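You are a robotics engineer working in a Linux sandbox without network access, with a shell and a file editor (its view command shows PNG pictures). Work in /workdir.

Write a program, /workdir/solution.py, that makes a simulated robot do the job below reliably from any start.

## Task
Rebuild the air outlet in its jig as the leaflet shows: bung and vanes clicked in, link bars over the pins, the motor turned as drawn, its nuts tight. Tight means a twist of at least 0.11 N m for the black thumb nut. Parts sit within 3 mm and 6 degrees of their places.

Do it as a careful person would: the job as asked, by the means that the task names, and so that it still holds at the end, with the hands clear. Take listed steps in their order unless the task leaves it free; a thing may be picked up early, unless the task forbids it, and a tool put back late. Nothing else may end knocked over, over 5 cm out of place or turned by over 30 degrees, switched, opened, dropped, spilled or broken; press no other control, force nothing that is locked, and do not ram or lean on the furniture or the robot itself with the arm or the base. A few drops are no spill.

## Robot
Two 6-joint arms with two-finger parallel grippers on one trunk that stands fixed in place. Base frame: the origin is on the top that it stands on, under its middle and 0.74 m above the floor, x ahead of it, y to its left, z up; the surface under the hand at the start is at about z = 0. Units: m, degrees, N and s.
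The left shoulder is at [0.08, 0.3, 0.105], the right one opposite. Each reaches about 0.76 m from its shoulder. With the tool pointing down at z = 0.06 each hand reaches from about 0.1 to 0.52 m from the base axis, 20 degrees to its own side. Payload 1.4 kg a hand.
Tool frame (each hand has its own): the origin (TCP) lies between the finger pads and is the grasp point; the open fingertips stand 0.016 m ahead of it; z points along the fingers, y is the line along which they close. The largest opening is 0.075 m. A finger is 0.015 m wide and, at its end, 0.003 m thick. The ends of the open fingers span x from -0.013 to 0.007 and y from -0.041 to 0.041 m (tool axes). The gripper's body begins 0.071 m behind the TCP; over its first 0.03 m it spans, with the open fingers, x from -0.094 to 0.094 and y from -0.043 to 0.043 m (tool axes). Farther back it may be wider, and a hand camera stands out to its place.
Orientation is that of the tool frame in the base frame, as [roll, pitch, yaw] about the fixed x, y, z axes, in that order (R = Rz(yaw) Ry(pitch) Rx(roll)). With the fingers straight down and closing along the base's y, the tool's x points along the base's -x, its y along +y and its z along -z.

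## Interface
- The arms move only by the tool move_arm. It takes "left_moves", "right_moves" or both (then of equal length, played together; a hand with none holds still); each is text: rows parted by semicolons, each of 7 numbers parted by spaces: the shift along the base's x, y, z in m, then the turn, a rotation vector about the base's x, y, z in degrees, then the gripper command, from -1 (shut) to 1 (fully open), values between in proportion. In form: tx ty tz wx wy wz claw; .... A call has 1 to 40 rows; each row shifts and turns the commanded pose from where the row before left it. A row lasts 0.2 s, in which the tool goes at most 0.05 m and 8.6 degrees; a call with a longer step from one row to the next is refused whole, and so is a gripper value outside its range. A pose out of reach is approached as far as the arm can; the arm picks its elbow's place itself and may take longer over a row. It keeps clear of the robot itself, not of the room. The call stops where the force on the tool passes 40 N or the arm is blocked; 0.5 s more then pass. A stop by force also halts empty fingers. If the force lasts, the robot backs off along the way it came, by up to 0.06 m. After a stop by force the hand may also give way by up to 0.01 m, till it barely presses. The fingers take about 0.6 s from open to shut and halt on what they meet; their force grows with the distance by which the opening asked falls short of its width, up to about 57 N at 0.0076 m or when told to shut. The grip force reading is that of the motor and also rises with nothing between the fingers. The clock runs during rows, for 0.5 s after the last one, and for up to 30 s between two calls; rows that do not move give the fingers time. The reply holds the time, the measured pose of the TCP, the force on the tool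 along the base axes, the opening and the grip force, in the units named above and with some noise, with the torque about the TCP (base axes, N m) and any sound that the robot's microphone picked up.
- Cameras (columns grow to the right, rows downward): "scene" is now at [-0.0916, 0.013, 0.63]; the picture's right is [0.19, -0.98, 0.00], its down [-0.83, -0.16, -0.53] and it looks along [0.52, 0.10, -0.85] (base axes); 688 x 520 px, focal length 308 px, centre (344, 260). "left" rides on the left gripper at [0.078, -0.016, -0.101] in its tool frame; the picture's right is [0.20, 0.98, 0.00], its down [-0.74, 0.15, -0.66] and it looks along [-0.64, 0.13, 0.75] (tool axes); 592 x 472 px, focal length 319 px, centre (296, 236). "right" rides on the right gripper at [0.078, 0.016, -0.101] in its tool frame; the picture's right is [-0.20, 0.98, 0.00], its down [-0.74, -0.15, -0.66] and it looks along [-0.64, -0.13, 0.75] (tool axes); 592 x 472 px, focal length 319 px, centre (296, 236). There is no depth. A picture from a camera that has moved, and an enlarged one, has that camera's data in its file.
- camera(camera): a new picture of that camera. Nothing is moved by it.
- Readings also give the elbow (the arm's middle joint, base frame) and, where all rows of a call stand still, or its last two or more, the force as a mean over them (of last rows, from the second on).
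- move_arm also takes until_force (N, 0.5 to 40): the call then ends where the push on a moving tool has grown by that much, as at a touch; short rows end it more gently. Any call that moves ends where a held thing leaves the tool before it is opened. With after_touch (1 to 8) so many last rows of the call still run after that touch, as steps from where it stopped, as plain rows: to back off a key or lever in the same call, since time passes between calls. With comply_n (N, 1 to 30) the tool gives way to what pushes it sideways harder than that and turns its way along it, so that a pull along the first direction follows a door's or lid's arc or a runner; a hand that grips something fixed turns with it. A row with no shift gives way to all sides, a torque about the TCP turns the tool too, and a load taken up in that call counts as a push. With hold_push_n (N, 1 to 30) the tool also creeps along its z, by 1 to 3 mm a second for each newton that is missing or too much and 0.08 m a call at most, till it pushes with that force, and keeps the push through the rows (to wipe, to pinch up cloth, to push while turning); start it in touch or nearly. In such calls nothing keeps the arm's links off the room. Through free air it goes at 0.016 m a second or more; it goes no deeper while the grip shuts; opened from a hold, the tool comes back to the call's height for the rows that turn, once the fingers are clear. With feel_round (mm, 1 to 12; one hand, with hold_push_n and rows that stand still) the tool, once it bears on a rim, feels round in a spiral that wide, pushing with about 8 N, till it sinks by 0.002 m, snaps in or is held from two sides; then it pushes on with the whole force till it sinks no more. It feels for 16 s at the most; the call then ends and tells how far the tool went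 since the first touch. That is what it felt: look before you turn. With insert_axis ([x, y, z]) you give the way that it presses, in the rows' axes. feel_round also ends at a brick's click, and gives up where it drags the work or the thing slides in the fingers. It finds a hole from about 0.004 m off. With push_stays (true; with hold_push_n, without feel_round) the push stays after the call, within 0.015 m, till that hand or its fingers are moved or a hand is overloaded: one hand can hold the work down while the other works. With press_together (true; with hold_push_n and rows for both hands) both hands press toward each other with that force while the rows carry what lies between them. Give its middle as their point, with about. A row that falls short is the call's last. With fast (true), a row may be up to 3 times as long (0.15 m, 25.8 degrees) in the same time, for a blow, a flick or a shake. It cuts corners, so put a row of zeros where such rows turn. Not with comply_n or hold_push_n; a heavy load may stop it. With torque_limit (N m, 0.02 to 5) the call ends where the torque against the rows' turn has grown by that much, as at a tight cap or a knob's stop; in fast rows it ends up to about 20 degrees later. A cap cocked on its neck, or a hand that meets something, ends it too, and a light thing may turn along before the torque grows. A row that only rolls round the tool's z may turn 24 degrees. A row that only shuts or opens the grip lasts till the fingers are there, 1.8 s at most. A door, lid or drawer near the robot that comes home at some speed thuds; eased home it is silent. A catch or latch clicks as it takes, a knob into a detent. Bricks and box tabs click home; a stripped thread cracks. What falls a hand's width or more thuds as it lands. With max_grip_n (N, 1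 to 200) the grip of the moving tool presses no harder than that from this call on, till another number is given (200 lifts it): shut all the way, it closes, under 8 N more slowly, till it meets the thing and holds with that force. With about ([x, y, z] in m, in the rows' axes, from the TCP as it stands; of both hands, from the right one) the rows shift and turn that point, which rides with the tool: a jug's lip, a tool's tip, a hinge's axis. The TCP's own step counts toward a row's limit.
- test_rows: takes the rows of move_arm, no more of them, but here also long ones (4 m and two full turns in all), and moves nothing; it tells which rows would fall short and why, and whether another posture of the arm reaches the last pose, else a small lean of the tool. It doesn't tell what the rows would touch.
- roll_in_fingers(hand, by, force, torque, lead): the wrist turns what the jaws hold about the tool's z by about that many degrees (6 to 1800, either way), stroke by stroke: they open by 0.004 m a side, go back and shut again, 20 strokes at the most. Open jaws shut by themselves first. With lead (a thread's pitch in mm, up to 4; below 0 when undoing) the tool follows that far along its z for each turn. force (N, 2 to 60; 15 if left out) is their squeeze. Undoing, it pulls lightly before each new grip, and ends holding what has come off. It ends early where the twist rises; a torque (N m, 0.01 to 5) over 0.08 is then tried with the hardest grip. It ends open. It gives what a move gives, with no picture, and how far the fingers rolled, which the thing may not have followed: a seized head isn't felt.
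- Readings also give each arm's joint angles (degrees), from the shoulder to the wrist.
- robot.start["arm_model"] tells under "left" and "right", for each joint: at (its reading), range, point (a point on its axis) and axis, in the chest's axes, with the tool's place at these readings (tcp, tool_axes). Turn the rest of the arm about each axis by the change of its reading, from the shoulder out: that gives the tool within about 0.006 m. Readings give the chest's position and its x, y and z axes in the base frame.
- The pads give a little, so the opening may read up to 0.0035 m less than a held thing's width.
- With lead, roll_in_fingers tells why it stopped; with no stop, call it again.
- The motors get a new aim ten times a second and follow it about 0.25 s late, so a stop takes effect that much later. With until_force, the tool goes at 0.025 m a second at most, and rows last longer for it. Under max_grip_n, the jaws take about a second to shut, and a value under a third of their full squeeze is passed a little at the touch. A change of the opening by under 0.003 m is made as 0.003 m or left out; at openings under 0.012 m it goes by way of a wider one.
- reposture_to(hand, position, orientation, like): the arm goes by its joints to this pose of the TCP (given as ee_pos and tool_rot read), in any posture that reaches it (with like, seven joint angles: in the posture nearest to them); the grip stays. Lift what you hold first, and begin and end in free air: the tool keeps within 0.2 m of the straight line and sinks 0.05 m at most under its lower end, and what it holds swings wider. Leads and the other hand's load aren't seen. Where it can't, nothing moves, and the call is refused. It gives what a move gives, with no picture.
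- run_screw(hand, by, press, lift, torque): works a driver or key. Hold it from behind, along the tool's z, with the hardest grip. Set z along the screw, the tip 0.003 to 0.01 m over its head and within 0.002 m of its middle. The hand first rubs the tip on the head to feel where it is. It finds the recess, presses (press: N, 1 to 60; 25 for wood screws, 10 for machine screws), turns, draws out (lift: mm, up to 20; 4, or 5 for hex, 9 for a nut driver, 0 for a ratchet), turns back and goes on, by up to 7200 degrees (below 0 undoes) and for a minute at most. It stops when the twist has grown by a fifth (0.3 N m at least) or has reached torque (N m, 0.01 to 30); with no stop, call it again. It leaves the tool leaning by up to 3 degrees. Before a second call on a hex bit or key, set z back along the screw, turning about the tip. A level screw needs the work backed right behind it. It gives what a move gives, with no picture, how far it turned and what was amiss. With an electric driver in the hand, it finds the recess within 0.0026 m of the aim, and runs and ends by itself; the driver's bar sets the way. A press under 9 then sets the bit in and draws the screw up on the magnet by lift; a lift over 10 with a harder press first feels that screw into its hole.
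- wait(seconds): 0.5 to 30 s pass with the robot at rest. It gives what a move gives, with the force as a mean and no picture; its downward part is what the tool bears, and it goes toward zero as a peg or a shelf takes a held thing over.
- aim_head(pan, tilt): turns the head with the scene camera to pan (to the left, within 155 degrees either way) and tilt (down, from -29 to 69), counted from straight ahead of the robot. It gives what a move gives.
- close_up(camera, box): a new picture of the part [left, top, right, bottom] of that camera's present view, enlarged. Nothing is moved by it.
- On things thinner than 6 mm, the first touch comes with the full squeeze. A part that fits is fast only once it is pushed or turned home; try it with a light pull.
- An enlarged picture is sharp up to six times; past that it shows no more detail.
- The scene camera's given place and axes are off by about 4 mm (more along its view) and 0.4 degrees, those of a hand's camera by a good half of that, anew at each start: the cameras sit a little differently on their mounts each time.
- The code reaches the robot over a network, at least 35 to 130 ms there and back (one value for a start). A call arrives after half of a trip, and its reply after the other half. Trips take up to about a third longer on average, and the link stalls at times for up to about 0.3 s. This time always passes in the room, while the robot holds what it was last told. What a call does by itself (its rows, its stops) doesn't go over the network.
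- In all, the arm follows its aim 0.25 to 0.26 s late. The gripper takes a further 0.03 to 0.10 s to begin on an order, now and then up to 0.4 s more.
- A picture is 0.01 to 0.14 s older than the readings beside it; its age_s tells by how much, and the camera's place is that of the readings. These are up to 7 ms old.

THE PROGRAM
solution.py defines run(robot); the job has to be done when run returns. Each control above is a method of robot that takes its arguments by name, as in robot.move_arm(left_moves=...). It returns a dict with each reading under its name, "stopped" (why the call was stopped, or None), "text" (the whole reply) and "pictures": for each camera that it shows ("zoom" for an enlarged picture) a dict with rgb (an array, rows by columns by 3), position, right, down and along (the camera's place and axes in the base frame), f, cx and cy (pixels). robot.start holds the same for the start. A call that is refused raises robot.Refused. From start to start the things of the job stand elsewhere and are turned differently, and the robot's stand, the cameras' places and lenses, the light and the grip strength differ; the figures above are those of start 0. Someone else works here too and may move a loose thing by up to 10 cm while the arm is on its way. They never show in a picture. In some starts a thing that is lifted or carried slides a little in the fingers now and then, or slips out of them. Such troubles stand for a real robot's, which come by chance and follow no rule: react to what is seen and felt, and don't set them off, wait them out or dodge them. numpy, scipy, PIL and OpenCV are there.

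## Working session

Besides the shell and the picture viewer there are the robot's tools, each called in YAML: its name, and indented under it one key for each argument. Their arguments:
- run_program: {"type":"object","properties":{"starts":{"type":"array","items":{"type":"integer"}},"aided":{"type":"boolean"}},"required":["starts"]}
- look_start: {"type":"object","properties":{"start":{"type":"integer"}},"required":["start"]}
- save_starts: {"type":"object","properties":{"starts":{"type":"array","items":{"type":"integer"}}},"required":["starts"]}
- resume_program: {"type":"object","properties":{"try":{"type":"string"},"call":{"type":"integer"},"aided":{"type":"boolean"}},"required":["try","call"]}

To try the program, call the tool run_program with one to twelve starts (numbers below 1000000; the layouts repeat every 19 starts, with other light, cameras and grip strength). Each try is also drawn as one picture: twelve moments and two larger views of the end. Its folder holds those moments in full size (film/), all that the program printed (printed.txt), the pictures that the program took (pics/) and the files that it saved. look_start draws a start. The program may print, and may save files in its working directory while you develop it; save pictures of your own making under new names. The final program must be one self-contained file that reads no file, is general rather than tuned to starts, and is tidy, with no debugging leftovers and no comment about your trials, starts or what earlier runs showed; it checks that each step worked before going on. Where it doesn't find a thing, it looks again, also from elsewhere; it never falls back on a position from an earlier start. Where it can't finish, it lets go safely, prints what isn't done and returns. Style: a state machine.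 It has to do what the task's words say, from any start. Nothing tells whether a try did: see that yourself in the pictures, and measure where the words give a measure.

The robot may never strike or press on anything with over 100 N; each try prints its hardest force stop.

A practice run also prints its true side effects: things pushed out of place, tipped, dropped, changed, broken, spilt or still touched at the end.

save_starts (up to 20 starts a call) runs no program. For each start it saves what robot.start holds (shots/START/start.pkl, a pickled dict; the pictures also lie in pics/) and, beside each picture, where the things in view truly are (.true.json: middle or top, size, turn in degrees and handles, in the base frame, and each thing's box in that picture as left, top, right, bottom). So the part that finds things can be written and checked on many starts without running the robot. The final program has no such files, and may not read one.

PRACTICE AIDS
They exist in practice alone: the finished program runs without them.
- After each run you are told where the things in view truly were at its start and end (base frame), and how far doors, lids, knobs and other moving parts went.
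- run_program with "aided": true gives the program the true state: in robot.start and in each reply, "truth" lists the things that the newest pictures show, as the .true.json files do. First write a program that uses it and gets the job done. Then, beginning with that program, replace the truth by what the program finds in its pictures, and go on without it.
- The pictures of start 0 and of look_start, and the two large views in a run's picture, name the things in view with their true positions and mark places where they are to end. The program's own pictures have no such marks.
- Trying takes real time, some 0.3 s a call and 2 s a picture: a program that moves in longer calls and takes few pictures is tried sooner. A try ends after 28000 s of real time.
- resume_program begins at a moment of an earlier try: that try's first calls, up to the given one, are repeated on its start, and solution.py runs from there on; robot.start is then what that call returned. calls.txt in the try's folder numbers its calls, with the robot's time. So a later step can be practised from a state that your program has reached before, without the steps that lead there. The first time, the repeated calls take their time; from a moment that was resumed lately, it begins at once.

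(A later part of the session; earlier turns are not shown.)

```bash
cd /workdir && ls -la . src exp tmp && wc -l src/*.py
```

```text
.:
total 148
drwxr-xr-x  9 agent agent  4096 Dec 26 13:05 .
drwxr-xr-x 22 root  root   4096 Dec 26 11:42 ..
-rw-r--r--  1 agent agent   319 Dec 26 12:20 build.py
-rw-r--r--  1 agent agent  5445 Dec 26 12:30 dev.py
drwxr-xr-x  2 agent agent  4096 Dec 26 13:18 exp
-rw-r--r--  1 agent agent  3202 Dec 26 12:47 fit_boards.py
-rw-r--r--  1 agent agent  2094 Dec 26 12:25 fit_fingers.py
-rw-r--r--  1 agent agent  1969 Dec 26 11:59 fit_frame.py
-rw-r--r--  1 agent agent  3280 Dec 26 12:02 fit_parts.py
-rw-r--r--  1 agent agent  2156 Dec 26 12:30 fit_vane.py
-rw-r--r--  1 agent agent  1837 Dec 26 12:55 fit_vane2.py
-rw-r--r--  1 agent agent  1298 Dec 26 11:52 kin.py
-rw-r--r--  1 agent agent  2300 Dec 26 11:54 lib0.py
-rw-r--r--  1 agent agent  2480 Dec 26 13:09 mock.py
-rw-r--r--  1 agent agent   873 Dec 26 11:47 mont.py
drwxr-xr-x  2 agent agent  4096 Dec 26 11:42 pics
drwxr-xr-x 30 agent agent  4096 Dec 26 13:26 runs
drwxr-xr-x 21 agent agent  4096 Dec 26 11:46 shots
-rw-r--r--  1 agent agent 47006 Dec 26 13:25 solution.py
drwxr-xr-x  2 agent agent  4096 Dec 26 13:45 src
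drwxr-xr-x  3 agent agent  4096 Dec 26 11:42 start0
-rw-r--r--  1 agent agent  1536 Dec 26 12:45 t1.py
drwxr-xr-x  2 agent agent  4096 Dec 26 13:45 tmp

exp:
total 40
drwxr-xr-x 2 agent agent 4096 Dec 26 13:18 .
drwxr-xr-x 9 agent agent 4096 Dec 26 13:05 ..
-rw-r--r-- 1 agent agent 2213 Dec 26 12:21 e1.py
-rw-r--r-- 1 agent agent 2731 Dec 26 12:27 e2.py
-rw-r--r-- 1 agent agent 1681 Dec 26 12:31 e3.py
-rw-r--r-- 1 agent agent 2934 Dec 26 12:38 e4.py
-rw-r--r-- 1 agent agent 7652 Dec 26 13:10 e5.py
-rw-r--r-- 1 agent agent  403 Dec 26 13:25 e6.py
-rw-r--r-- 1 agent agent 2495 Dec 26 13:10 x0.py

src:
total 88
drwxr-xr-x 2 agent agent  4096 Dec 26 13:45 .
drwxr-xr-x 9 agent agent  4096 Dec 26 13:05 ..
-rw-r--r-- 1 agent agent  2860 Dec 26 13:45 a_head.py
-rw-r--r-- 1 agent agent  7716 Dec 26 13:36 b_shape.py
-rw-r--r-- 1 agent agent  7642 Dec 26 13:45 c_models.py
-rw-r--r-- 1 agent agent 18197 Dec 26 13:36 d_fit.py
-rw-r--r-- 1 agent agent 16286 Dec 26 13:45 e_arm.py
-rw-r--r-- 1 agent agent  4384 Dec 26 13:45 f_kinds.py
-rw-r--r-- 1 agent agent 14521 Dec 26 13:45 g_world.py

tmp:
total 195976
drwxr-xr-x 2 agent agent      4096 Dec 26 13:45 .
drwxr-xr-x 9 agent agent      4096 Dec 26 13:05 ..
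-rw-r--r-- 1 agent agent    954765 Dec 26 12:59 a.png
-rw-r--r-- 1 agent agent    733055 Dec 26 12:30 b.png
-rw-r--r-- 1 agent agent       714 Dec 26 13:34 balls.py
-rw-r--r-- 1 agent agent    144902 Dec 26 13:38 c8.png
-rw-r--r-- 1 agent agent       549 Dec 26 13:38 c8.py
-rw-r--r-- 1 agent agent     77875 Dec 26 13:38 c9.png
-rw-r--r-- 1 agent agent       820 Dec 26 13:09 geo.py
-rw-r--r-- 1 agent agent       518 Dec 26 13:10 lay.py
-rw-r--r-- 1 agent agent      2384 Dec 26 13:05 log.pkl
-rw-r--r-- 1 agent agent    615046 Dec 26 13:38 m.png
-rw-r--r-- 1 agent agent   2021661 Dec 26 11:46 m0.png
-rw-r--r-- 1 agent agent   1968038 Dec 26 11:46 m1.png
-rw-r--r-- 1 agent agent   1996202 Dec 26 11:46 m2.png
-rw-r--r-- 1 agent agent   2015432 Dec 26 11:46 m3.png
-rw-r--r-- 1 agent agent   1532245 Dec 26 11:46 m4.png
-rw-r--r-- 1 agent agent     73629 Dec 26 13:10 n001_left.jpg
-rw-r--r-- 1 agent agent     65267 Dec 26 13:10 n001_right.jpg
-rw-r--r-- 1 agent agent     74269 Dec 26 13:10 n002_left.jpg
-rw-r--r-- 1 agent agent     66879 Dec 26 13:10 n002_right.jpg
-rw-r--r-- 1 agent agent     74730 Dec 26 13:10 n003_left.jpg
-rw-r--r-- 1 agent agent     65350 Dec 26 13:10 n003_right.jpg
-rw-r--r-- 1 agent agent     74222 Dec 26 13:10 n004_left.jpg
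-rw-r--r-- 1 agent agent     65808 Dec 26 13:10 n004_right.jpg
-rw-r--r-- 1 agent agent     62495 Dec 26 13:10 n005_see.jpg
-rw-r--r-- 1 agent agent     62344 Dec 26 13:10 n006_see.jpg
-rw-r--r-- 1 agent agent     64019 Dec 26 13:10 n007_hover.jpg
-rw-r--r-- 1 agent agent     62470 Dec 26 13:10 n008_held.jpg
-rw-r--r-- 1 agent agent     63734 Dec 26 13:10 n009_hover.jpg
-rw-r--r-- 1 agent agent     62493 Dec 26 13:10 n010_held.jpg
-rw-r--r-- 1 agent agent     61963 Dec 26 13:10 n011_hover.jpg
-rw-r--r-- 1 agent agent     62487 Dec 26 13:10 n012_held.jpg
-rw-r--r-- 1 agent agent     61642 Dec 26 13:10 n013_SEATED.jpg
-rw-r--r-- 1 agent agent     84862 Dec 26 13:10 n014_see.jpg
-rw-r--r-- 1 agent agent     84717 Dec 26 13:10 n015_see.jpg
-rw-r--r-- 1 agent agent     86341 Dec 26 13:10 n016_hover.jpg
-rw-r--r-- 1 agent agent     84386 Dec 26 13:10 n017_held.jpg
-rw-r--r-- 1 agent agent     86152 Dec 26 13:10 n018_hover.jpg
-rw-r--r-- 1 agent agent     84376 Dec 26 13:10 n019_held.jpg
-rw-r--r-- 1 agent agent     86716 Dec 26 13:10 n020_hover.jpg
-rw-r--r-- 1 agent agent     84412 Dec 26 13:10 n021_held.jpg
-rw-r--r-- 1 agent agent     85353 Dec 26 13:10 n022_RELEASED.jpg
-rw-r--r-- 1 agent agent     72314 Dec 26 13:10 n022_SEATED.jpg
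-rw-r--r-- 1 agent agent     84982 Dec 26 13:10 n023_again.jpg
-rw-r--r-- 1 agent agent     80140 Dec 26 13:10 n023_see.jpg
-rw-r--r-- 1 agent agent     89551 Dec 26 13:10 n024_nut.jpg
-rw-r--r-- 1 agent agent     86975 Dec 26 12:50 n024_rolled.jpg
-rw-r--r-- 1 agent agent     81653 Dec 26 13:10 n024_see.jpg
-rw-r--r-- 1 agent agent     75484 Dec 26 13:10 n025_hover.jpg
-rw-r--r-- 1 agent agent     84735 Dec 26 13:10 n025_nut.jpg
-rw-r--r-- 1 agent agent     86972 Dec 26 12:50 n025_rolled.jpg
-rw-r--r-- 1 agent agent     72763 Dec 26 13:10 n026_held.jpg
-rw-r--r-- 1 agent agent     89339 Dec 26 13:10 n026_nut.jpg
-rw-r--r-- 1 agent agent     86996 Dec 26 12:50 n026_rolled.jpg
-rw-r--r-- 1 agent agent     75313 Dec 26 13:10 n027_hover.jpg
-rw-r--r-- 1 agent agent     84738 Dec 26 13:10 n027_nut.jpg
-rw-r--r-- 1 agent agent     86998 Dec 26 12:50 n027_rolled.jpg
-rw-r--r-- 1 agent agent     86671 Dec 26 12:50 n028_end.jpg
-rw-r--r-- 1 agent agent     72735 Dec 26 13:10 n028_held.jpg
-rw-r--r-- 1 agent agent     89051 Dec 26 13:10 n028_nut.jpg
-rw-r--r-- 1 agent agent     73524 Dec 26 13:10 n029_hover.jpg
-rw-r--r-- 1 agent agent     84766 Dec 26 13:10 n029_nut.jpg
-rw-r--r-- 1 agent agent     72754 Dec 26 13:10 n030_held.jpg
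-rw-r--r-- 1 agent agent     89439 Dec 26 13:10 n030_nut.jpg
-rw-r--r-- 1 agent agent     72209 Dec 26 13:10 n031_SEATED.jpg
-rw-r--r-- 1 agent agent     84774 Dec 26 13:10 n031_nut.jpg
-rw-r--r-- 1 agent agent     89465 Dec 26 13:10 n032_nut.jpg
-rw-r--r-- 1 agent agent     78521 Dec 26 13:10 n032_see.jpg
-rw-r--r-- 1 agent agent     84802 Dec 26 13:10 n033_nut.jpg
-rw-r--r-- 1 agent agent     79755 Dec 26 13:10 n033_see.jpg
-rw-r--r-- 1 agent agent     75209 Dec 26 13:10 n034_hover.jpg
-rw-r--r-- 1 agent agent     89378 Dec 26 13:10 n034_nut.jpg
-rw-r--r-- 1 agent agent     72777 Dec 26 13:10 n035_held.jpg
-rw-r--r-- 1 agent agent     84770 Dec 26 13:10 n035_nut.jpg
-rw-r--r-- 1 agent agent     74840 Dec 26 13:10 n036_hover.jpg
-rw-r--r-- 1 agent agent     89392 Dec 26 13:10 n036_nut.jpg
-rw-r--r-- 1 agent agent     72763 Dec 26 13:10 n037_held.jpg
-rw-r--r-- 1 agent agent     84736 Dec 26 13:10 n037_nut.jpg
-rw-r--r-- 1 agent agent     73638 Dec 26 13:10 n038_hover.jpg
-rw-r--r-- 1 agent agent     89569 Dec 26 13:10 n038_nut.jpg
-rw-r--r-- 1 agent agent     72776 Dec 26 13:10 n039_held.jpg
-rw-r--r-- 1 agent agent     84774 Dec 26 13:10 n039_nut.jpg
-rw-r--r-- 1 agent agent     72265 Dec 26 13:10 n040_SEATED.jpg
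-rw-r--r-- 1 agent agent     89390 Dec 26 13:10 n040_nut.jpg
-rw-r--r-- 1 agent agent     84686 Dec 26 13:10 n041_nut.jpg
-rw-r--r-- 1 agent agent     73957 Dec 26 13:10 n041_see.jpg
-rw-r--r-- 1 agent agent     89056 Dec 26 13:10 n042_nut.jpg
-rw-r--r-- 1 agent agent     74537 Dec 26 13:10 n042_see.jpg
-rw-r--r-- 1 agent agent     73100 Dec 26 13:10 n043_hover.jpg
-rw-r--r-- 1 agent agent     84748 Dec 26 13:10 n043_nut.jpg
-rw-r--r-- 1 agent agent     73992 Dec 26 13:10 n044_held.jpg
-rw-r--r-- 1 agent agent     89477 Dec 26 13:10 n044_nut.jpg
-rw-r--r-- 1 agent agent     73245 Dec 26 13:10 n045_hover.jpg
-rw-r--r-- 1 agent agent     84754 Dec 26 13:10 n045_nut.jpg
-rw-r--r-- 1 agent agent     74002 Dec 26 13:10 n046_held.jpg
-rw-r--r-- 1 agent agent     89282 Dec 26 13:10 n046_nut.jpg
-rw-r--r-- 1 agent agent     73280 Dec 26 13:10 n047_hover.jpg
-rw-r--r-- 1 agent agent     84729 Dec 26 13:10 n047_nut.jpg
-rw-r--r-- 1 agent agent     73984 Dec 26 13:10 n048_held.jpg
-rw-r--r-- 1 agent agent     89522 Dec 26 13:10 n048_nut.jpg
-rw-r--r-- 1 agent agent     74869 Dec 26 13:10 n049_SEATED.jpg
-rw-r--r-- 1 agent agent     84745 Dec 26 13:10 n049_nut.jpg
-rw-r--r-- 1 agent agent     88874 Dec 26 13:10 n050_nut.jpg
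-rw-r--r-- 1 agent agent     84759 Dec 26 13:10 n051_nut.jpg
-rw-r--r-- 1 agent agent        95 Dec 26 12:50 nolook.py
-rw-r--r-- 1 agent agent  55674962 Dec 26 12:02 parts.pkl
-rw-r--r-- 1 agent agent      1136 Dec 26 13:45 pl1.py
-rw-r--r-- 1 agent agent      1187 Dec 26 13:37 sc1.py
-rw-r--r-- 1 agent agent       278 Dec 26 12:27 side12.pkl
-rw-r--r-- 1 agent agent       278 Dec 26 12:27 side13.pkl
-rw-r--r-- 1 agent agent       278 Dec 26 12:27 side14.pkl
-rw-r--r-- 1 agent agent   2766146 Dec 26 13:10 state.pkl
-rw-r--r-- 1 agent agent     37573 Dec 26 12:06 sweep.pkl
-rw-r--r-- 1 agent agent      2624 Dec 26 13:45 truth.py
-rw-r--r-- 1 agent agent 110657265 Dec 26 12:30 vane.pkl
-rw-r--r-- 1 agent agent   2785403 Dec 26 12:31 views.pkl
-rw-r--r-- 1 agent agent    496855 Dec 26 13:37 w0.png
-rw-r--r-- 1 agent agent    539522 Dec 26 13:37 w1.png
-rw-r--r-- 1 agent agent    460893 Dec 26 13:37 w10.png
-rw-r--r-- 1 agent agent    494479 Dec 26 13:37 w11.png
-rw-r--r-- 1 agent agent    462797 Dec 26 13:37 w12.png
-rw-r--r-- 1 agent agent    526975 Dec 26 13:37 w13.png
-rw-r--r-- 1 agent agent    476891 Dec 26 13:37 w14.png
-rw-r--r-- 1 agent agent    532928 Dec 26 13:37 w15.png
-rw-r--r-- 1 agent agent    460727 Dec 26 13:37 w16.png
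-rw-r--r-- 1 agent agent    531641 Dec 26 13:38 w17.png
-rw-r--r-- 1 agent agent    520958 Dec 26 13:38 w18.png
-rw-r--r-- 1 agent agent    494861 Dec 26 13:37 w2.png
-rw-r--r-- 1 agent agent    488467 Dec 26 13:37 w3.png
-rw-r--r-- 1 agent agent    422392 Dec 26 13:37 w4.png
-rw-r--r-- 1 agent agent    542504 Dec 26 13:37 w5.png
-rw-r--r-- 1 agent agent    457941 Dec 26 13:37 w6.png
-rw-r--r-- 1 agent agent    489911 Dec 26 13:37 w7.png
-rw-r--r-- 1 agent agent    500223 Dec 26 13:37 w8.png
-rw-r--r-- 1 agent agent    564067 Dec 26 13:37 w9.png
-rw-r--r-- 1 agent agent       653 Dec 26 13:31 walls.py
  105 src/a_head.py
  187 src/b_shape.py
  138 src/c_models.py
  340 src/d_fit.py
  314 src/e_arm.py
   78 src/f_kinds.py
  291 src/g_world.py
 1453 total
```

```bash
cd /workdir && cat src/a_head.py src/b_shape.py src/c_models.py
```

```text
"""Rebuilds the air conditioner outlet in its jig: bung, vanes, link bars, motor, nuts.

Parts are found in the pictures by fitting the outlines of small 3-D models.  The hand
cameras see the held part and the outlet frame together, and the arms are steered by
the difference between the two, with their joint friction made up for.  Units: m, rad.
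"""
from enum import Enum, auto

import cv2
import numpy as np
from scipy import ndimage
from scipy.linalg import block_diag
from scipy.sparse.csgraph import dijkstra
from scipy.spatial import ConvexHull
from scipy.spatial.transform import Rotation

MM = 1e-3
DEG = np.pi / 180
EX, EY, EZ = np.eye(3)
OPEN = 75 * MM


# ---------------------------------------------------------------------------- poses

def rot(vector):
    """Rotation matrix of a rotation vector."""
    return cv2.Rodrigues(np.array(vector, float))[0]


def rotvec(matrix):
    return Rotation.from_matrix(matrix[:3, :3]).as_rotvec()


def square(matrix):
    """The rotation nearest to a matrix of rounded numbers."""
    return Rotation.from_matrix(np.array(matrix, float)).as_matrix()


def unit(v):
    v = np.asarray(v, float)
    return v / (np.linalg.norm(v, axis=-1, keepdims=True) + 1e-12)


def wrap(angle):
    return (angle + np.pi) % (2 * np.pi) - np.pi


def pose(position=(0, 0, 0), rotation=None):
    t = np.eye(4)
    t[:3, 3] = position
    if rotation is not None:
        t[:3, :3] = rotation
    return t


def shift(x=0.0, y=0.0, z=0.0):
    return pose((x, y, z))


def turn(axis, angle):
    return pose(rotation=rot(np.asarray(axis) * angle))


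def flat_pose(x, y, z, yaw):
    """The pose, or poses, of a thing that is only turned about the vertical."""
    x, y, z, yaw = np.broadcast_arrays(x, y, z, yaw)
    c, s, o = np.cos(yaw), np.sin(yaw), np.zeros(x.shape)
    return np.stack([c, -s, o, x, s, c, o, y, o, o, o + 1, z, o, o, o, o + 1], -1).reshape(x.shape + (4, 4))


def yaw_of(t):
    return np.arctan2(t[1, 0], t[0, 0])


def inv(t):
    return pose(-t[:3, :3].T @ t[:3, 3], t[:3, :3].T)


def apply(t, points):
    return np.asarray(points, float) @ t[:3, :3].T + t[:3, 3]


def offset(six):
    """Pose of a shift and a rotation vector."""
    return pose(six[:3], rot(six[3:]))


def as_six(t):
    return np.r_[t[:3, 3], rotvec(t)]


def adjoint(t):
    """Turns a small shift and turn, given in the axes t, into the same motion in those t stands in."""
    r = t[:3, :3]
    return np.block([[r, np.cross(t[:3, 3], r.T).T], [0 * r, r]])


def spread(*values, of=None):
    """Covariance of three errors in mm and three in degrees.

    They are along and about a thing's own axes or, given its pose, the axes it stands in.
    """
    axes = np.kron(np.eye(2), np.eye(3) if of is None else of[:3, :3])
    return axes.T @ np.diag(np.square(np.multiply(values, [MM, MM, MM, DEG, DEG, DEG]))) @ axes


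# --------------------------------------------------------------------------- shapes

class Shape:
    """Edges to look for in a picture, triangles that hide them, and solids to keep clear of.

    Each edge has two ends, the normals of its two faces, and a shade: +1 where the
    face seen is known to be brighter than what lies beyond, -1 darker, 0 unknown.
    Each solid is a box: its pose, then its half sizes and the radius of its upright edges.
    """

    def __init__(self, ends=(), normals=(), shade=(), triangles=(), solids=()):
        self.ends = np.reshape(ends, (-1, 2, 3))
        self.normals = np.reshape(normals, (-1, 2, 3))
        self.shade = np.reshape(shade, -1)
        self.triangles = np.reshape(triangles, (-1, 3, 3))
        self.solids = np.reshape(solids, (-1, 4, 5))

    def __add__(self, other):
        return join([self, other])

    def at(self, t):
        return Shape(apply(t, self.ends), self.normals @ t[:3, :3].T, self.shade, apply(t, self.triangles),
                     np.concatenate([t @ self.solids[..., :4], self.solids[..., 4:]], 2))

    def mute(self):
        """The same body as a mere obstacle."""
        return Shape(triangles=self.triangles, solids=self.solids)

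    def lines(self):
        return Shape(self.ends, self.normals, self.shade)

    def only(self, test):
        """Keeps the edges whose middle (x, y, z in mm) passes the test."""
        keep = test(*(self.ends.mean(1) / MM).T)
        return Shape(self.ends[keep], self.normals[keep], self.shade[keep], self.triangles, self.solids)

    def distance(self, points, radii=0.0, most=0.03):
        """How far balls keep from the solids; any distance beyond the most counts as that."""
        flat = points.reshape(-1, 3)
        radii = np.broadcast_to(radii, points.shape[:-1]).ravel()
        low, high = (flat.T + k * (radii + most) for k in (-1, 1))
        out = np.full(len(flat), most)
        for solid in self.solids:
            axes, middle, half, round_ = solid[:3, :3], solid[:3, 3], solid[:3, 4], solid[3, 4]
            near = np.flatnonzero(low[2] < middle[2] + np.abs(axes[2]) @ half)
            for k, extent in enumerate(np.abs(axes[:2]) @ half):
                near = near[(low[k, near] < middle[k] + extent) & (high[k, near] > middle[k] - extent)]
            x, y, z = (np.abs((flat[near] - middle) @ axes) - half + (round_, round_, 0)).T
            out[near] = np.minimum(out[near], beyond(beyond(x, y) - round_, z) - radii[near])
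        return out.reshape(points.shape[:-1])


def beyond(a, b):
    """Signed distance from a square corner, given those from its two sides."""
    return np.hypot(np.maximum(a, 0), np.maximum(b, 0)) + np.minimum(np.maximum(a, b), 0)


def join(shapes):
    return Shape(*(np.concatenate(part) for part in zip(*(vars(s).values() for s in [Shape(), *shapes]))))


def solid(low, high, round_=0.0):
    """A box to keep clear of, between two corners (m)."""
    return Shape(solids=np.c_[pose(np.add(low, high) / 2), np.r_[np.subtract(high, low) / 2, round_]])


def cover(outline):
    """Splits a simple counter-clockwise polygon into triangles of indices."""
    def area(a, b, c):
        return (b[0] - a[0]) * (c[1] - a[1]) - (b[1] - a[1]) * (c[0] - a[0])

    left, out = list(range(len(outline))), []
    while len(left) > 2:
        for k in range(len(left)):
            ear = [left[k - 2], left[k - 1], left[k]]
            a, b, c = outline[ear]
            if area(a, b, c) >= 0 and not any(
                    min(area(a, b, p), area(b, c, p), area(c, a, p)) > 0
                    for p in outline[[i for i in left if i not in ear]]):
                break
        out.append(ear)
        left.remove(ear[1])
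    return out


def loft(rings, shade=0, round_=0.0):
    """Closed body through counter-clockwise rings of points (mm), from the bottom up."""
    rings = np.array(rings, float) * MM
    ahead = np.roll(rings, -1, 1)
    side = unit(np.cross(ahead[1:] - rings[:-1], rings[1:] - ahead[:-1]))
    lids = np.broadcast_to(EZ, (1,) + rings.shape[1:])
    faces = np.concatenate([-lids, side, lids])
    ends = [np.stack([rings, ahead], 2), np.stack([rings[:-1], rings[1:]], 2)]
    normals = [np.stack([faces[:-1], faces[1:]], 2), np.stack([np.roll(side, 1, 1), side], 2)]
    ends, normals = (np.concatenate([a.reshape(-1, 2, 3) for a in x]) for x in (ends, normals))
    walls = [np.stack([rings[:-1], ahead[:-1], ahead[1:]], 2),
             np.stack([rings[:-1], ahead[1:], rings[1:]], 2)]
    lid = np.array(cover(rings[0, :, :2]))
    triangles = [w.reshape(-1, 3, 3) for w in walls] + [rings[-1][lid], rings[0][lid[:, ::-1]]]
    return Shape(ends, normals, np.full(len(ends), shade), np.concatenate(triangles),
                 solid(rings.min((0, 1)), rings.max((0, 1)), round_ * MM).solids)


def level(outline, z):
    return np.c_[outline, np.full(len(outline), z)]


def circle(radius, x=0.0, y=0.0, n=24):
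    a = (np.arange(n) + 0.5) * 2 * np.pi / n
    radius *= 2 / (1 + np.cos(np.pi / n))
    return np.c_[x + radius * np.cos(a), y + radius * np.sin(a)]


def rectangle(x0, x1, y0, y1):
    return np.array([(x0, y0), (x1, y0), (x1, y1), (x0, y1)], float)


def rounded(half_x, half_y, radius, x=0.0, y=0.0):
    a = (np.arange(4)[:, None] + np.linspace(0, 1, 4)) * np.pi / 2
    corner = np.array([(1, 1), (-1, 1), (-1, -1), (1, -1)]) * (half_x - radius, half_y - radius)
    return (corner[:, None] + radius * np.stack([np.cos(a), np.sin(a)], 2)).reshape(-1, 2) + (x, y)


def prism(outline, z0, z1, shade=0):
    return loft([level(outline, z0), level(outline, z1)], shade)


def box(x0, x1, y0, y1, z0, z1, shade=0):
    return prism(rectangle(x0, x1, y0, y1), z0, z1, shade)


def lathe(profile, x=0.0, y=0.0, shade=0, n=24):
    """Round body of (radius, z) pairs."""
    return loft([level(circle(r, x, y, n), z) for r, z in profile], shade, max(profile)[0])


def hole(outline, z, shade=1):
    """Rim of a hole in a level face."""
    ring = level(outline, z) * MM
    ahead = np.roll(ring, -1, 0)
    wall = unit(np.cross(EZ, ahead - ring))
    return Shape(np.stack([ring, ahead], 1), np.stack([np.tile(EZ, (len(ring), 1)), wall], 1),
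                 np.full(len(ring), 2 * shade))


def hull(points):
    """Convex obstacle round some points (mm)."""
    points = np.array(points, float) * MM
    h = ConvexHull(points)
    t = points[h.simplices]
    flip = np.sum(np.cross(t[:, 1] - t[:, 0], t[:, 2] - t[:, 0]) * h.equations[:, :3], 1) < 0
    t[flip] = t[flip, ::-1]
    return Shape(triangles=t)


def dots(shape, n=40):
    """Points spread over a shape's faces, with their normals."""
    a, b, c = shape.triangles.transpose(1, 0, 2)
    normal = np.cross(b - a, c - a)
    area = np.cumsum(np.linalg.norm(normal, axis=1))
    k = np.searchsorted(area, (np.arange(n) + 0.5) / n * area[-1])
    u, v = (np.arange(n)[:, None] * (0.7549, 0.5698) % 1).T[..., None]
    u, v = np.where(u + v > 1, 1 - u, u), np.where(u + v > 1, 1 - v, v)
    return a[k] + u * (b - a)[k] + v * (c - a)[k], unit(normal[k])


def spots(xs, ys, z):
    """A grid of points (mm) on a level face."""
    points = np.array([(x, y, z) for x in xs for y in ys], float) * MM
    return points, np.tile(EZ, (len(points), 1))


def rim(half_x, half_y, away=9):
    """A patch of bare table round a board."""
    x, y = half_x + away, half_y + away
    sides = spots((-x, x), (-half_y, 0, half_y), 0), spots((-half_x, 0, half_x), (-y, y), 0)
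    return "table", 1, tuple(map(np.concatenate, zip(*sides)))


class Model:
    """A shape with patches of colour: (name of the colour, weight, points and normals)."""

    def __init__(self, shape, *patches):
        self.shape, self.patches = shape, patches



# ---------------------------------------------------------------- the parts (in mm)
# The frame's axes: origin on the table under its middle, x toward its back wall,
# y toward the drain hole, z up.

DECK = 21.0
SLOTS = (165, 127, 89, 51, -3, -41, -79, -117)
DRAIN = (-13.0, 203.0)
WELL = (0.0, -178.0)
STUDS = (27.0, -27.0)

FRAME_BODY = join([
    box(-43, 43, -225, 225, 5, DECK),
    loft([level(rectangle(32, 43, -140, 225), DECK), level(rectangle(40, 43, -140, 225), 39)]),
    box(-43, -40, -140, 225, DECK, 25),
    box(-40, 34, -140, -137, DECK, 33),
    box(-52.7, 52.7, -253, 253, 0, 5),
    box(-50.4, 50.4, 226.4, 232.4, 5, 14),
    box(-50.4, 50.4, -232.4, -226.4, 5, 14)])
SLOT_RIMS = [hole(rectangle(-8.5, 8.5, y - 2.5, y + 2.5), DECK) for y in SLOTS]
DRAIN_RIM = hole(circle(7.15, *DRAIN), DECK - 0.5)
WELL_RIM = hole(circle(17.75, *WELL, n=36), DECK - 0.5)
STUD_PINS = [lathe([(2, DECK), (2, 34), (1, 35.2)], x, WELL[1], n=12) for x in STUDS]
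FRAME_LINES = join([
    FRAME_BODY.only(lambda x, y, z: (abs(y) > 224) & (abs(x) < 30) & (z > 3) & (abs(y) != 226.4)),
    FRAME_BODY.only(lambda x, y, z: (z > 38) & (x > 42.5)),
    box(-43, 43, -225, -142, 5, DECK).only(lambda x, y, z: (abs(x) > 42) & (z > 20))]).lines()
FRAME_FACES = FRAME_BODY.mute() + join(SLOT_RIMS + STUD_PINS) + DRAIN_RIM + WELL_RIM + FRAME_LINES
FRAME = Model(
    FRAME_FACES,
    ("white", 6, spots((-30, -15, 15, 26), np.linspace(-218, 218, 10), DECK)),
    ("white", 2, spots((0,), np.add.outer(SLOTS, (-10, 10)).ravel(), DECK)),
    ("hollow", 4, spots((-4, 4), SLOTS, DECK)),
    ("hollow", 1, spots((-8, 8), (WELL[1] - 8, WELL[1] + 8), DECK)),
    ("hollow", 0.7, spots(DRAIN[:1], DRAIN[1:], DECK)),
    ("blue", 1, spots((-30, 0, 30), (-229.4, 229.4), 14)),
    ("table", 3, spots((-70,), np.linspace(-240, 240, 9), 0)),
    ("table|wood", 2, spots((95,), np.linspace(-240, 240, 9), 0)),
    ("table|wood", 3, spots((-30, 0, 30), (-272, 272), 0)))

# A vane's axes: origin under its collar, in the middle of the tongue; x toward its pin.
BLADE = prism(np.array([(22, 3), (24, 8), (24, 40), (6, 40), (2, 52), (-8, 56), (-22, 52), (-30, 40),
                        (-32, 30), (-26, 12), (-12, 3)], float), -1.6, 1.6).at(turn(EX, 90 * DEG))
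PIN = 17.9
VANE_BODY = join([BLADE, prism(rounded(13.85, 5.9, 2.8), 0, 2.9), lathe([(3.4, 37), (3.4, 40)], PIN, n=12),
                  lathe([(1.8, 40), (1.8, 51), (0.3, 54)], PIN, n=12)])
TONGUE = loft([level(rectangle(-x, x, -y, y), z)
               for x, y, z in ((7.1, 1.1, -10.4), (8.25, 2.25, -8), (8.25, 2.25, 0))])
VANE = Model(VANE_BODY + TONGUE, ("black", 1, dots(VANE_BODY, 60)))

# A link bar lies along its y.  The motor's ears lie along its x, its plug on its -y side.
BAR_BODY = box(-6, 6, -65, 65, 0, 8)
BAR = Model(BAR_BODY + join(hole(rounded(2.7, 2.7, 2, 0, y), 8) for y in (-57, -19, 19, 57)),
            ("teal", 1, dots(BAR_BODY, 60)))

EAR = 12.4
PLUG = box(-7.9, 7.9, -23.3, -15, 12.3, 21.4)
MOTOR = Model(
    join([lathe([(17.45, 0), (17.45, 21.4), (16.85, 22)], n=36), PLUG, hole(rectangle(-4.5, 4.5, -11.5, 11.5), 22, -1)]
         + [box(*sorted((16 * k, 33 * k)), -6.1, 6.1, 11, EAR) + hole(rounded(2.65, 2.65, 2, 27 * k), EAR)
            for k in (1, -1)]),
    ("blue", 2, spots((-5, 0, 5), (-21.5, -19), 21.4)),
    ("metal", 2, spots((-12, -7, 7, 12), (-10, 0, 10), 22)),
    ("metal", 1, spots((-31, -21, 21, 31), (-4, 4), EAR)),
    ("table|wood", 1, spots((-28, 28), (-20, 20), 6)))

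# The bung and a nut stand on their origin, as they do when fitted.
BUNG_BODY = join([lathe([(5.6, 0), (6.9, 2.1), (6.9, 10.6)]), lathe([(11, 10.6), (11, 13.7)]),
                  lathe([(8, 13.7), (8, 25.3), (7.3, 26)])])
BUNG = Model(BUNG_BODY, ("red", 1, dots(BUNG_BODY, 60)))
SLEEVE, HEAD = lathe([(5.3, 0), (5.3, 12)]), lathe([(9, 12), (9, 23)])
NUT = Model(SLEEVE + HEAD + hole(circle(2.4, n=12), 23),
            ("brass", 1, dots(lathe([(5.3, 0), (5.3, 8)]), 30)), ("black", 1, dots(HEAD, 40)))

# The wooden boards that the parts come on, and the leaflet, which leans back.
HOLDERS = [shift(0, y * MM, 20 * MM) for y in (60, 20, -20, -60)]
RACK_BODY = box(-30, 30, -85, 85, 0, 8) + join(box(-13.8, 13.8, -7.8, 7.8, -12, 0).at(t) for t in HOLDERS)
RACK = Model(RACK_BODY, ("wood", 3, spots((-24, 0, 24), (-78, -40, 0, 40, 78), 8)), rim(30, 85))
RAIL_SEATS = [shift(x * MM, 0, 17 * MM) for x in (-25, 25)]
RAILS = Model(box(-50, 50, -75, 75, 0, 8) + join(box(-45, 45, y - 5, y + 5, 8, 17) for y in (-40, 40)),
              ("wood|teal", 3, spots((-44, 0, 44), (-68, -20, 20, 68), 8)), rim(50, 75),
              ("teal", 1, spots((-25, 25), (-50, 0, 50), 25)))
TRAY = Model(join([box(-55, 55, -75, 75, 0, 8), lathe([(12, 8), (12, 20)], 30, -32), hole(circle(7.3, 30, -32), 20)]
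                  + [lathe([(1.6, 8), (1.6, 15)], -32, y, n=8).mute() for y in (0, -48)]),
             ("wood", 3, spots((-48, -16, 16, 48), (-68, -23, 23, 68), 8)), rim(55, 75))
LEAN = shift(z=3 * MM) @ turn(EY, -60 * DEG)
LEAFLET = Model(box(0, 297, -210, 210, -1, 0).at(LEAN) + box(60, 160, -210, 210, 0, 100).mute(),
                ("white", 3, tuple(p @ LEAN[:3, :3].T for p in
                                   spots((15, 90, 170, 240), np.linspace(-195, 195, 7), 2))),
                ("table", 2, spots((-18,), np.linspace(-200, 200, 9), 0)),
                ("table", 1, spots((10, 30), (-235, 235), 0)))

# A finger from its root to its tip: z, the near and far x, and the inner and outer y.
FINGER = [(-42, 6.7, -55, 2.3, 19.3), (-25, 6.5, -40.1, 1.4, 12.35), (-11.6, 6.75, -26.9, 0.27, 6.65),
          (4, 6.3, -14.6, -0.15, 4.4), (14.5, 6.1, -4.75, -0.1, 2.5), (16, 2.5, -4.5, 0.5, 2)]


def fingers(gap):
    """The gripper as its own camera sees it, in tool axes."""
    half = gap / MM / 2
    shape = box(-94, 14, -50, 50, -120, -59).mute()
    for side in (1, -1):
        shape += loft([level(rectangle(far, near, *sorted((side * (half + a), side * (half + b)))), z)
                       for z, near, far, a, b in FINGER], -1).only(lambda x, y, z: z > -38)
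        shape += hull([(x, side * (half + y), z) for z, near, far, outer in
                       ((-41, 7, -56, 20), (-52, 8, -94, 28), (-70, 8, -94, 28))
                       for x in (near, far) for y in (2, outer)])
    return shape



# Balls (x, y, z, radius) that cover the left arm's links when it stands upright, and its gripper.
LINK_BALLS = [
    [(0, 0, 35, 52), (20, 0, 105, 56)],
    [(20, 0, 165, 42), (20, 0, 220, 38), (20, 0, 275, 42), (20, 0, 325, 52), (20, 0, 369, 64)],
    [(-45, 0, 400, 62), (-40, 0, 480, 40), (-40, 0, 545, 40), (-40, 0, 614, 48)],
    [(-75, 0, 650, 38), (-90, 0, 688, 42)],
    [(-40, 0, 688, 40), (-40, -35, 688, 38)]]
GRIPPER_BALLS = [(x, y, -80, 23) for x in (-75, -43, -10) for y in (-29, 0, 29)] + [
    (-44, 0, -108, 38), (5, 0, -112, 20), (40, -8, -112, 20), (84, -16, -108, 29)]
BASE_PLATE = box(-36, 36, -100, 100, 0, 8)
MAST_BALLS = np.array([(0, 0, 20, 55), (0, 0, 65, 48)] + [(-k * 13, 0, 75 + k * 38, 30) for k in range(1, 13)]) * MM


def finger_balls(gap):
    """Balls (m) that fill both fingers, in tool axes."""
    table = np.array(FINGER[:-1])
    table = np.r_[[(-56, 8, -94, 2, 28)], table]
    balls = []
    for z, n in ((14.7, 3), (9.5, 3), (4, 4), (-4, 4), (-12, 4), (-25, 4), (-39, 4), (-54, 4)):
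        near, far, inner, outer = (np.interp(z, table[:, 0], column) for column in table.T[1:])
        r = (outer - inner) / 2
        balls += [(x, side * (gap / MM / 2 + inner + r), z, r)
                  for x in np.linspace(near - r, far + r, n) for side in (1, -1)]
    return np.array(balls) * MM


FINGER_BALLS = finger_balls(0)
```

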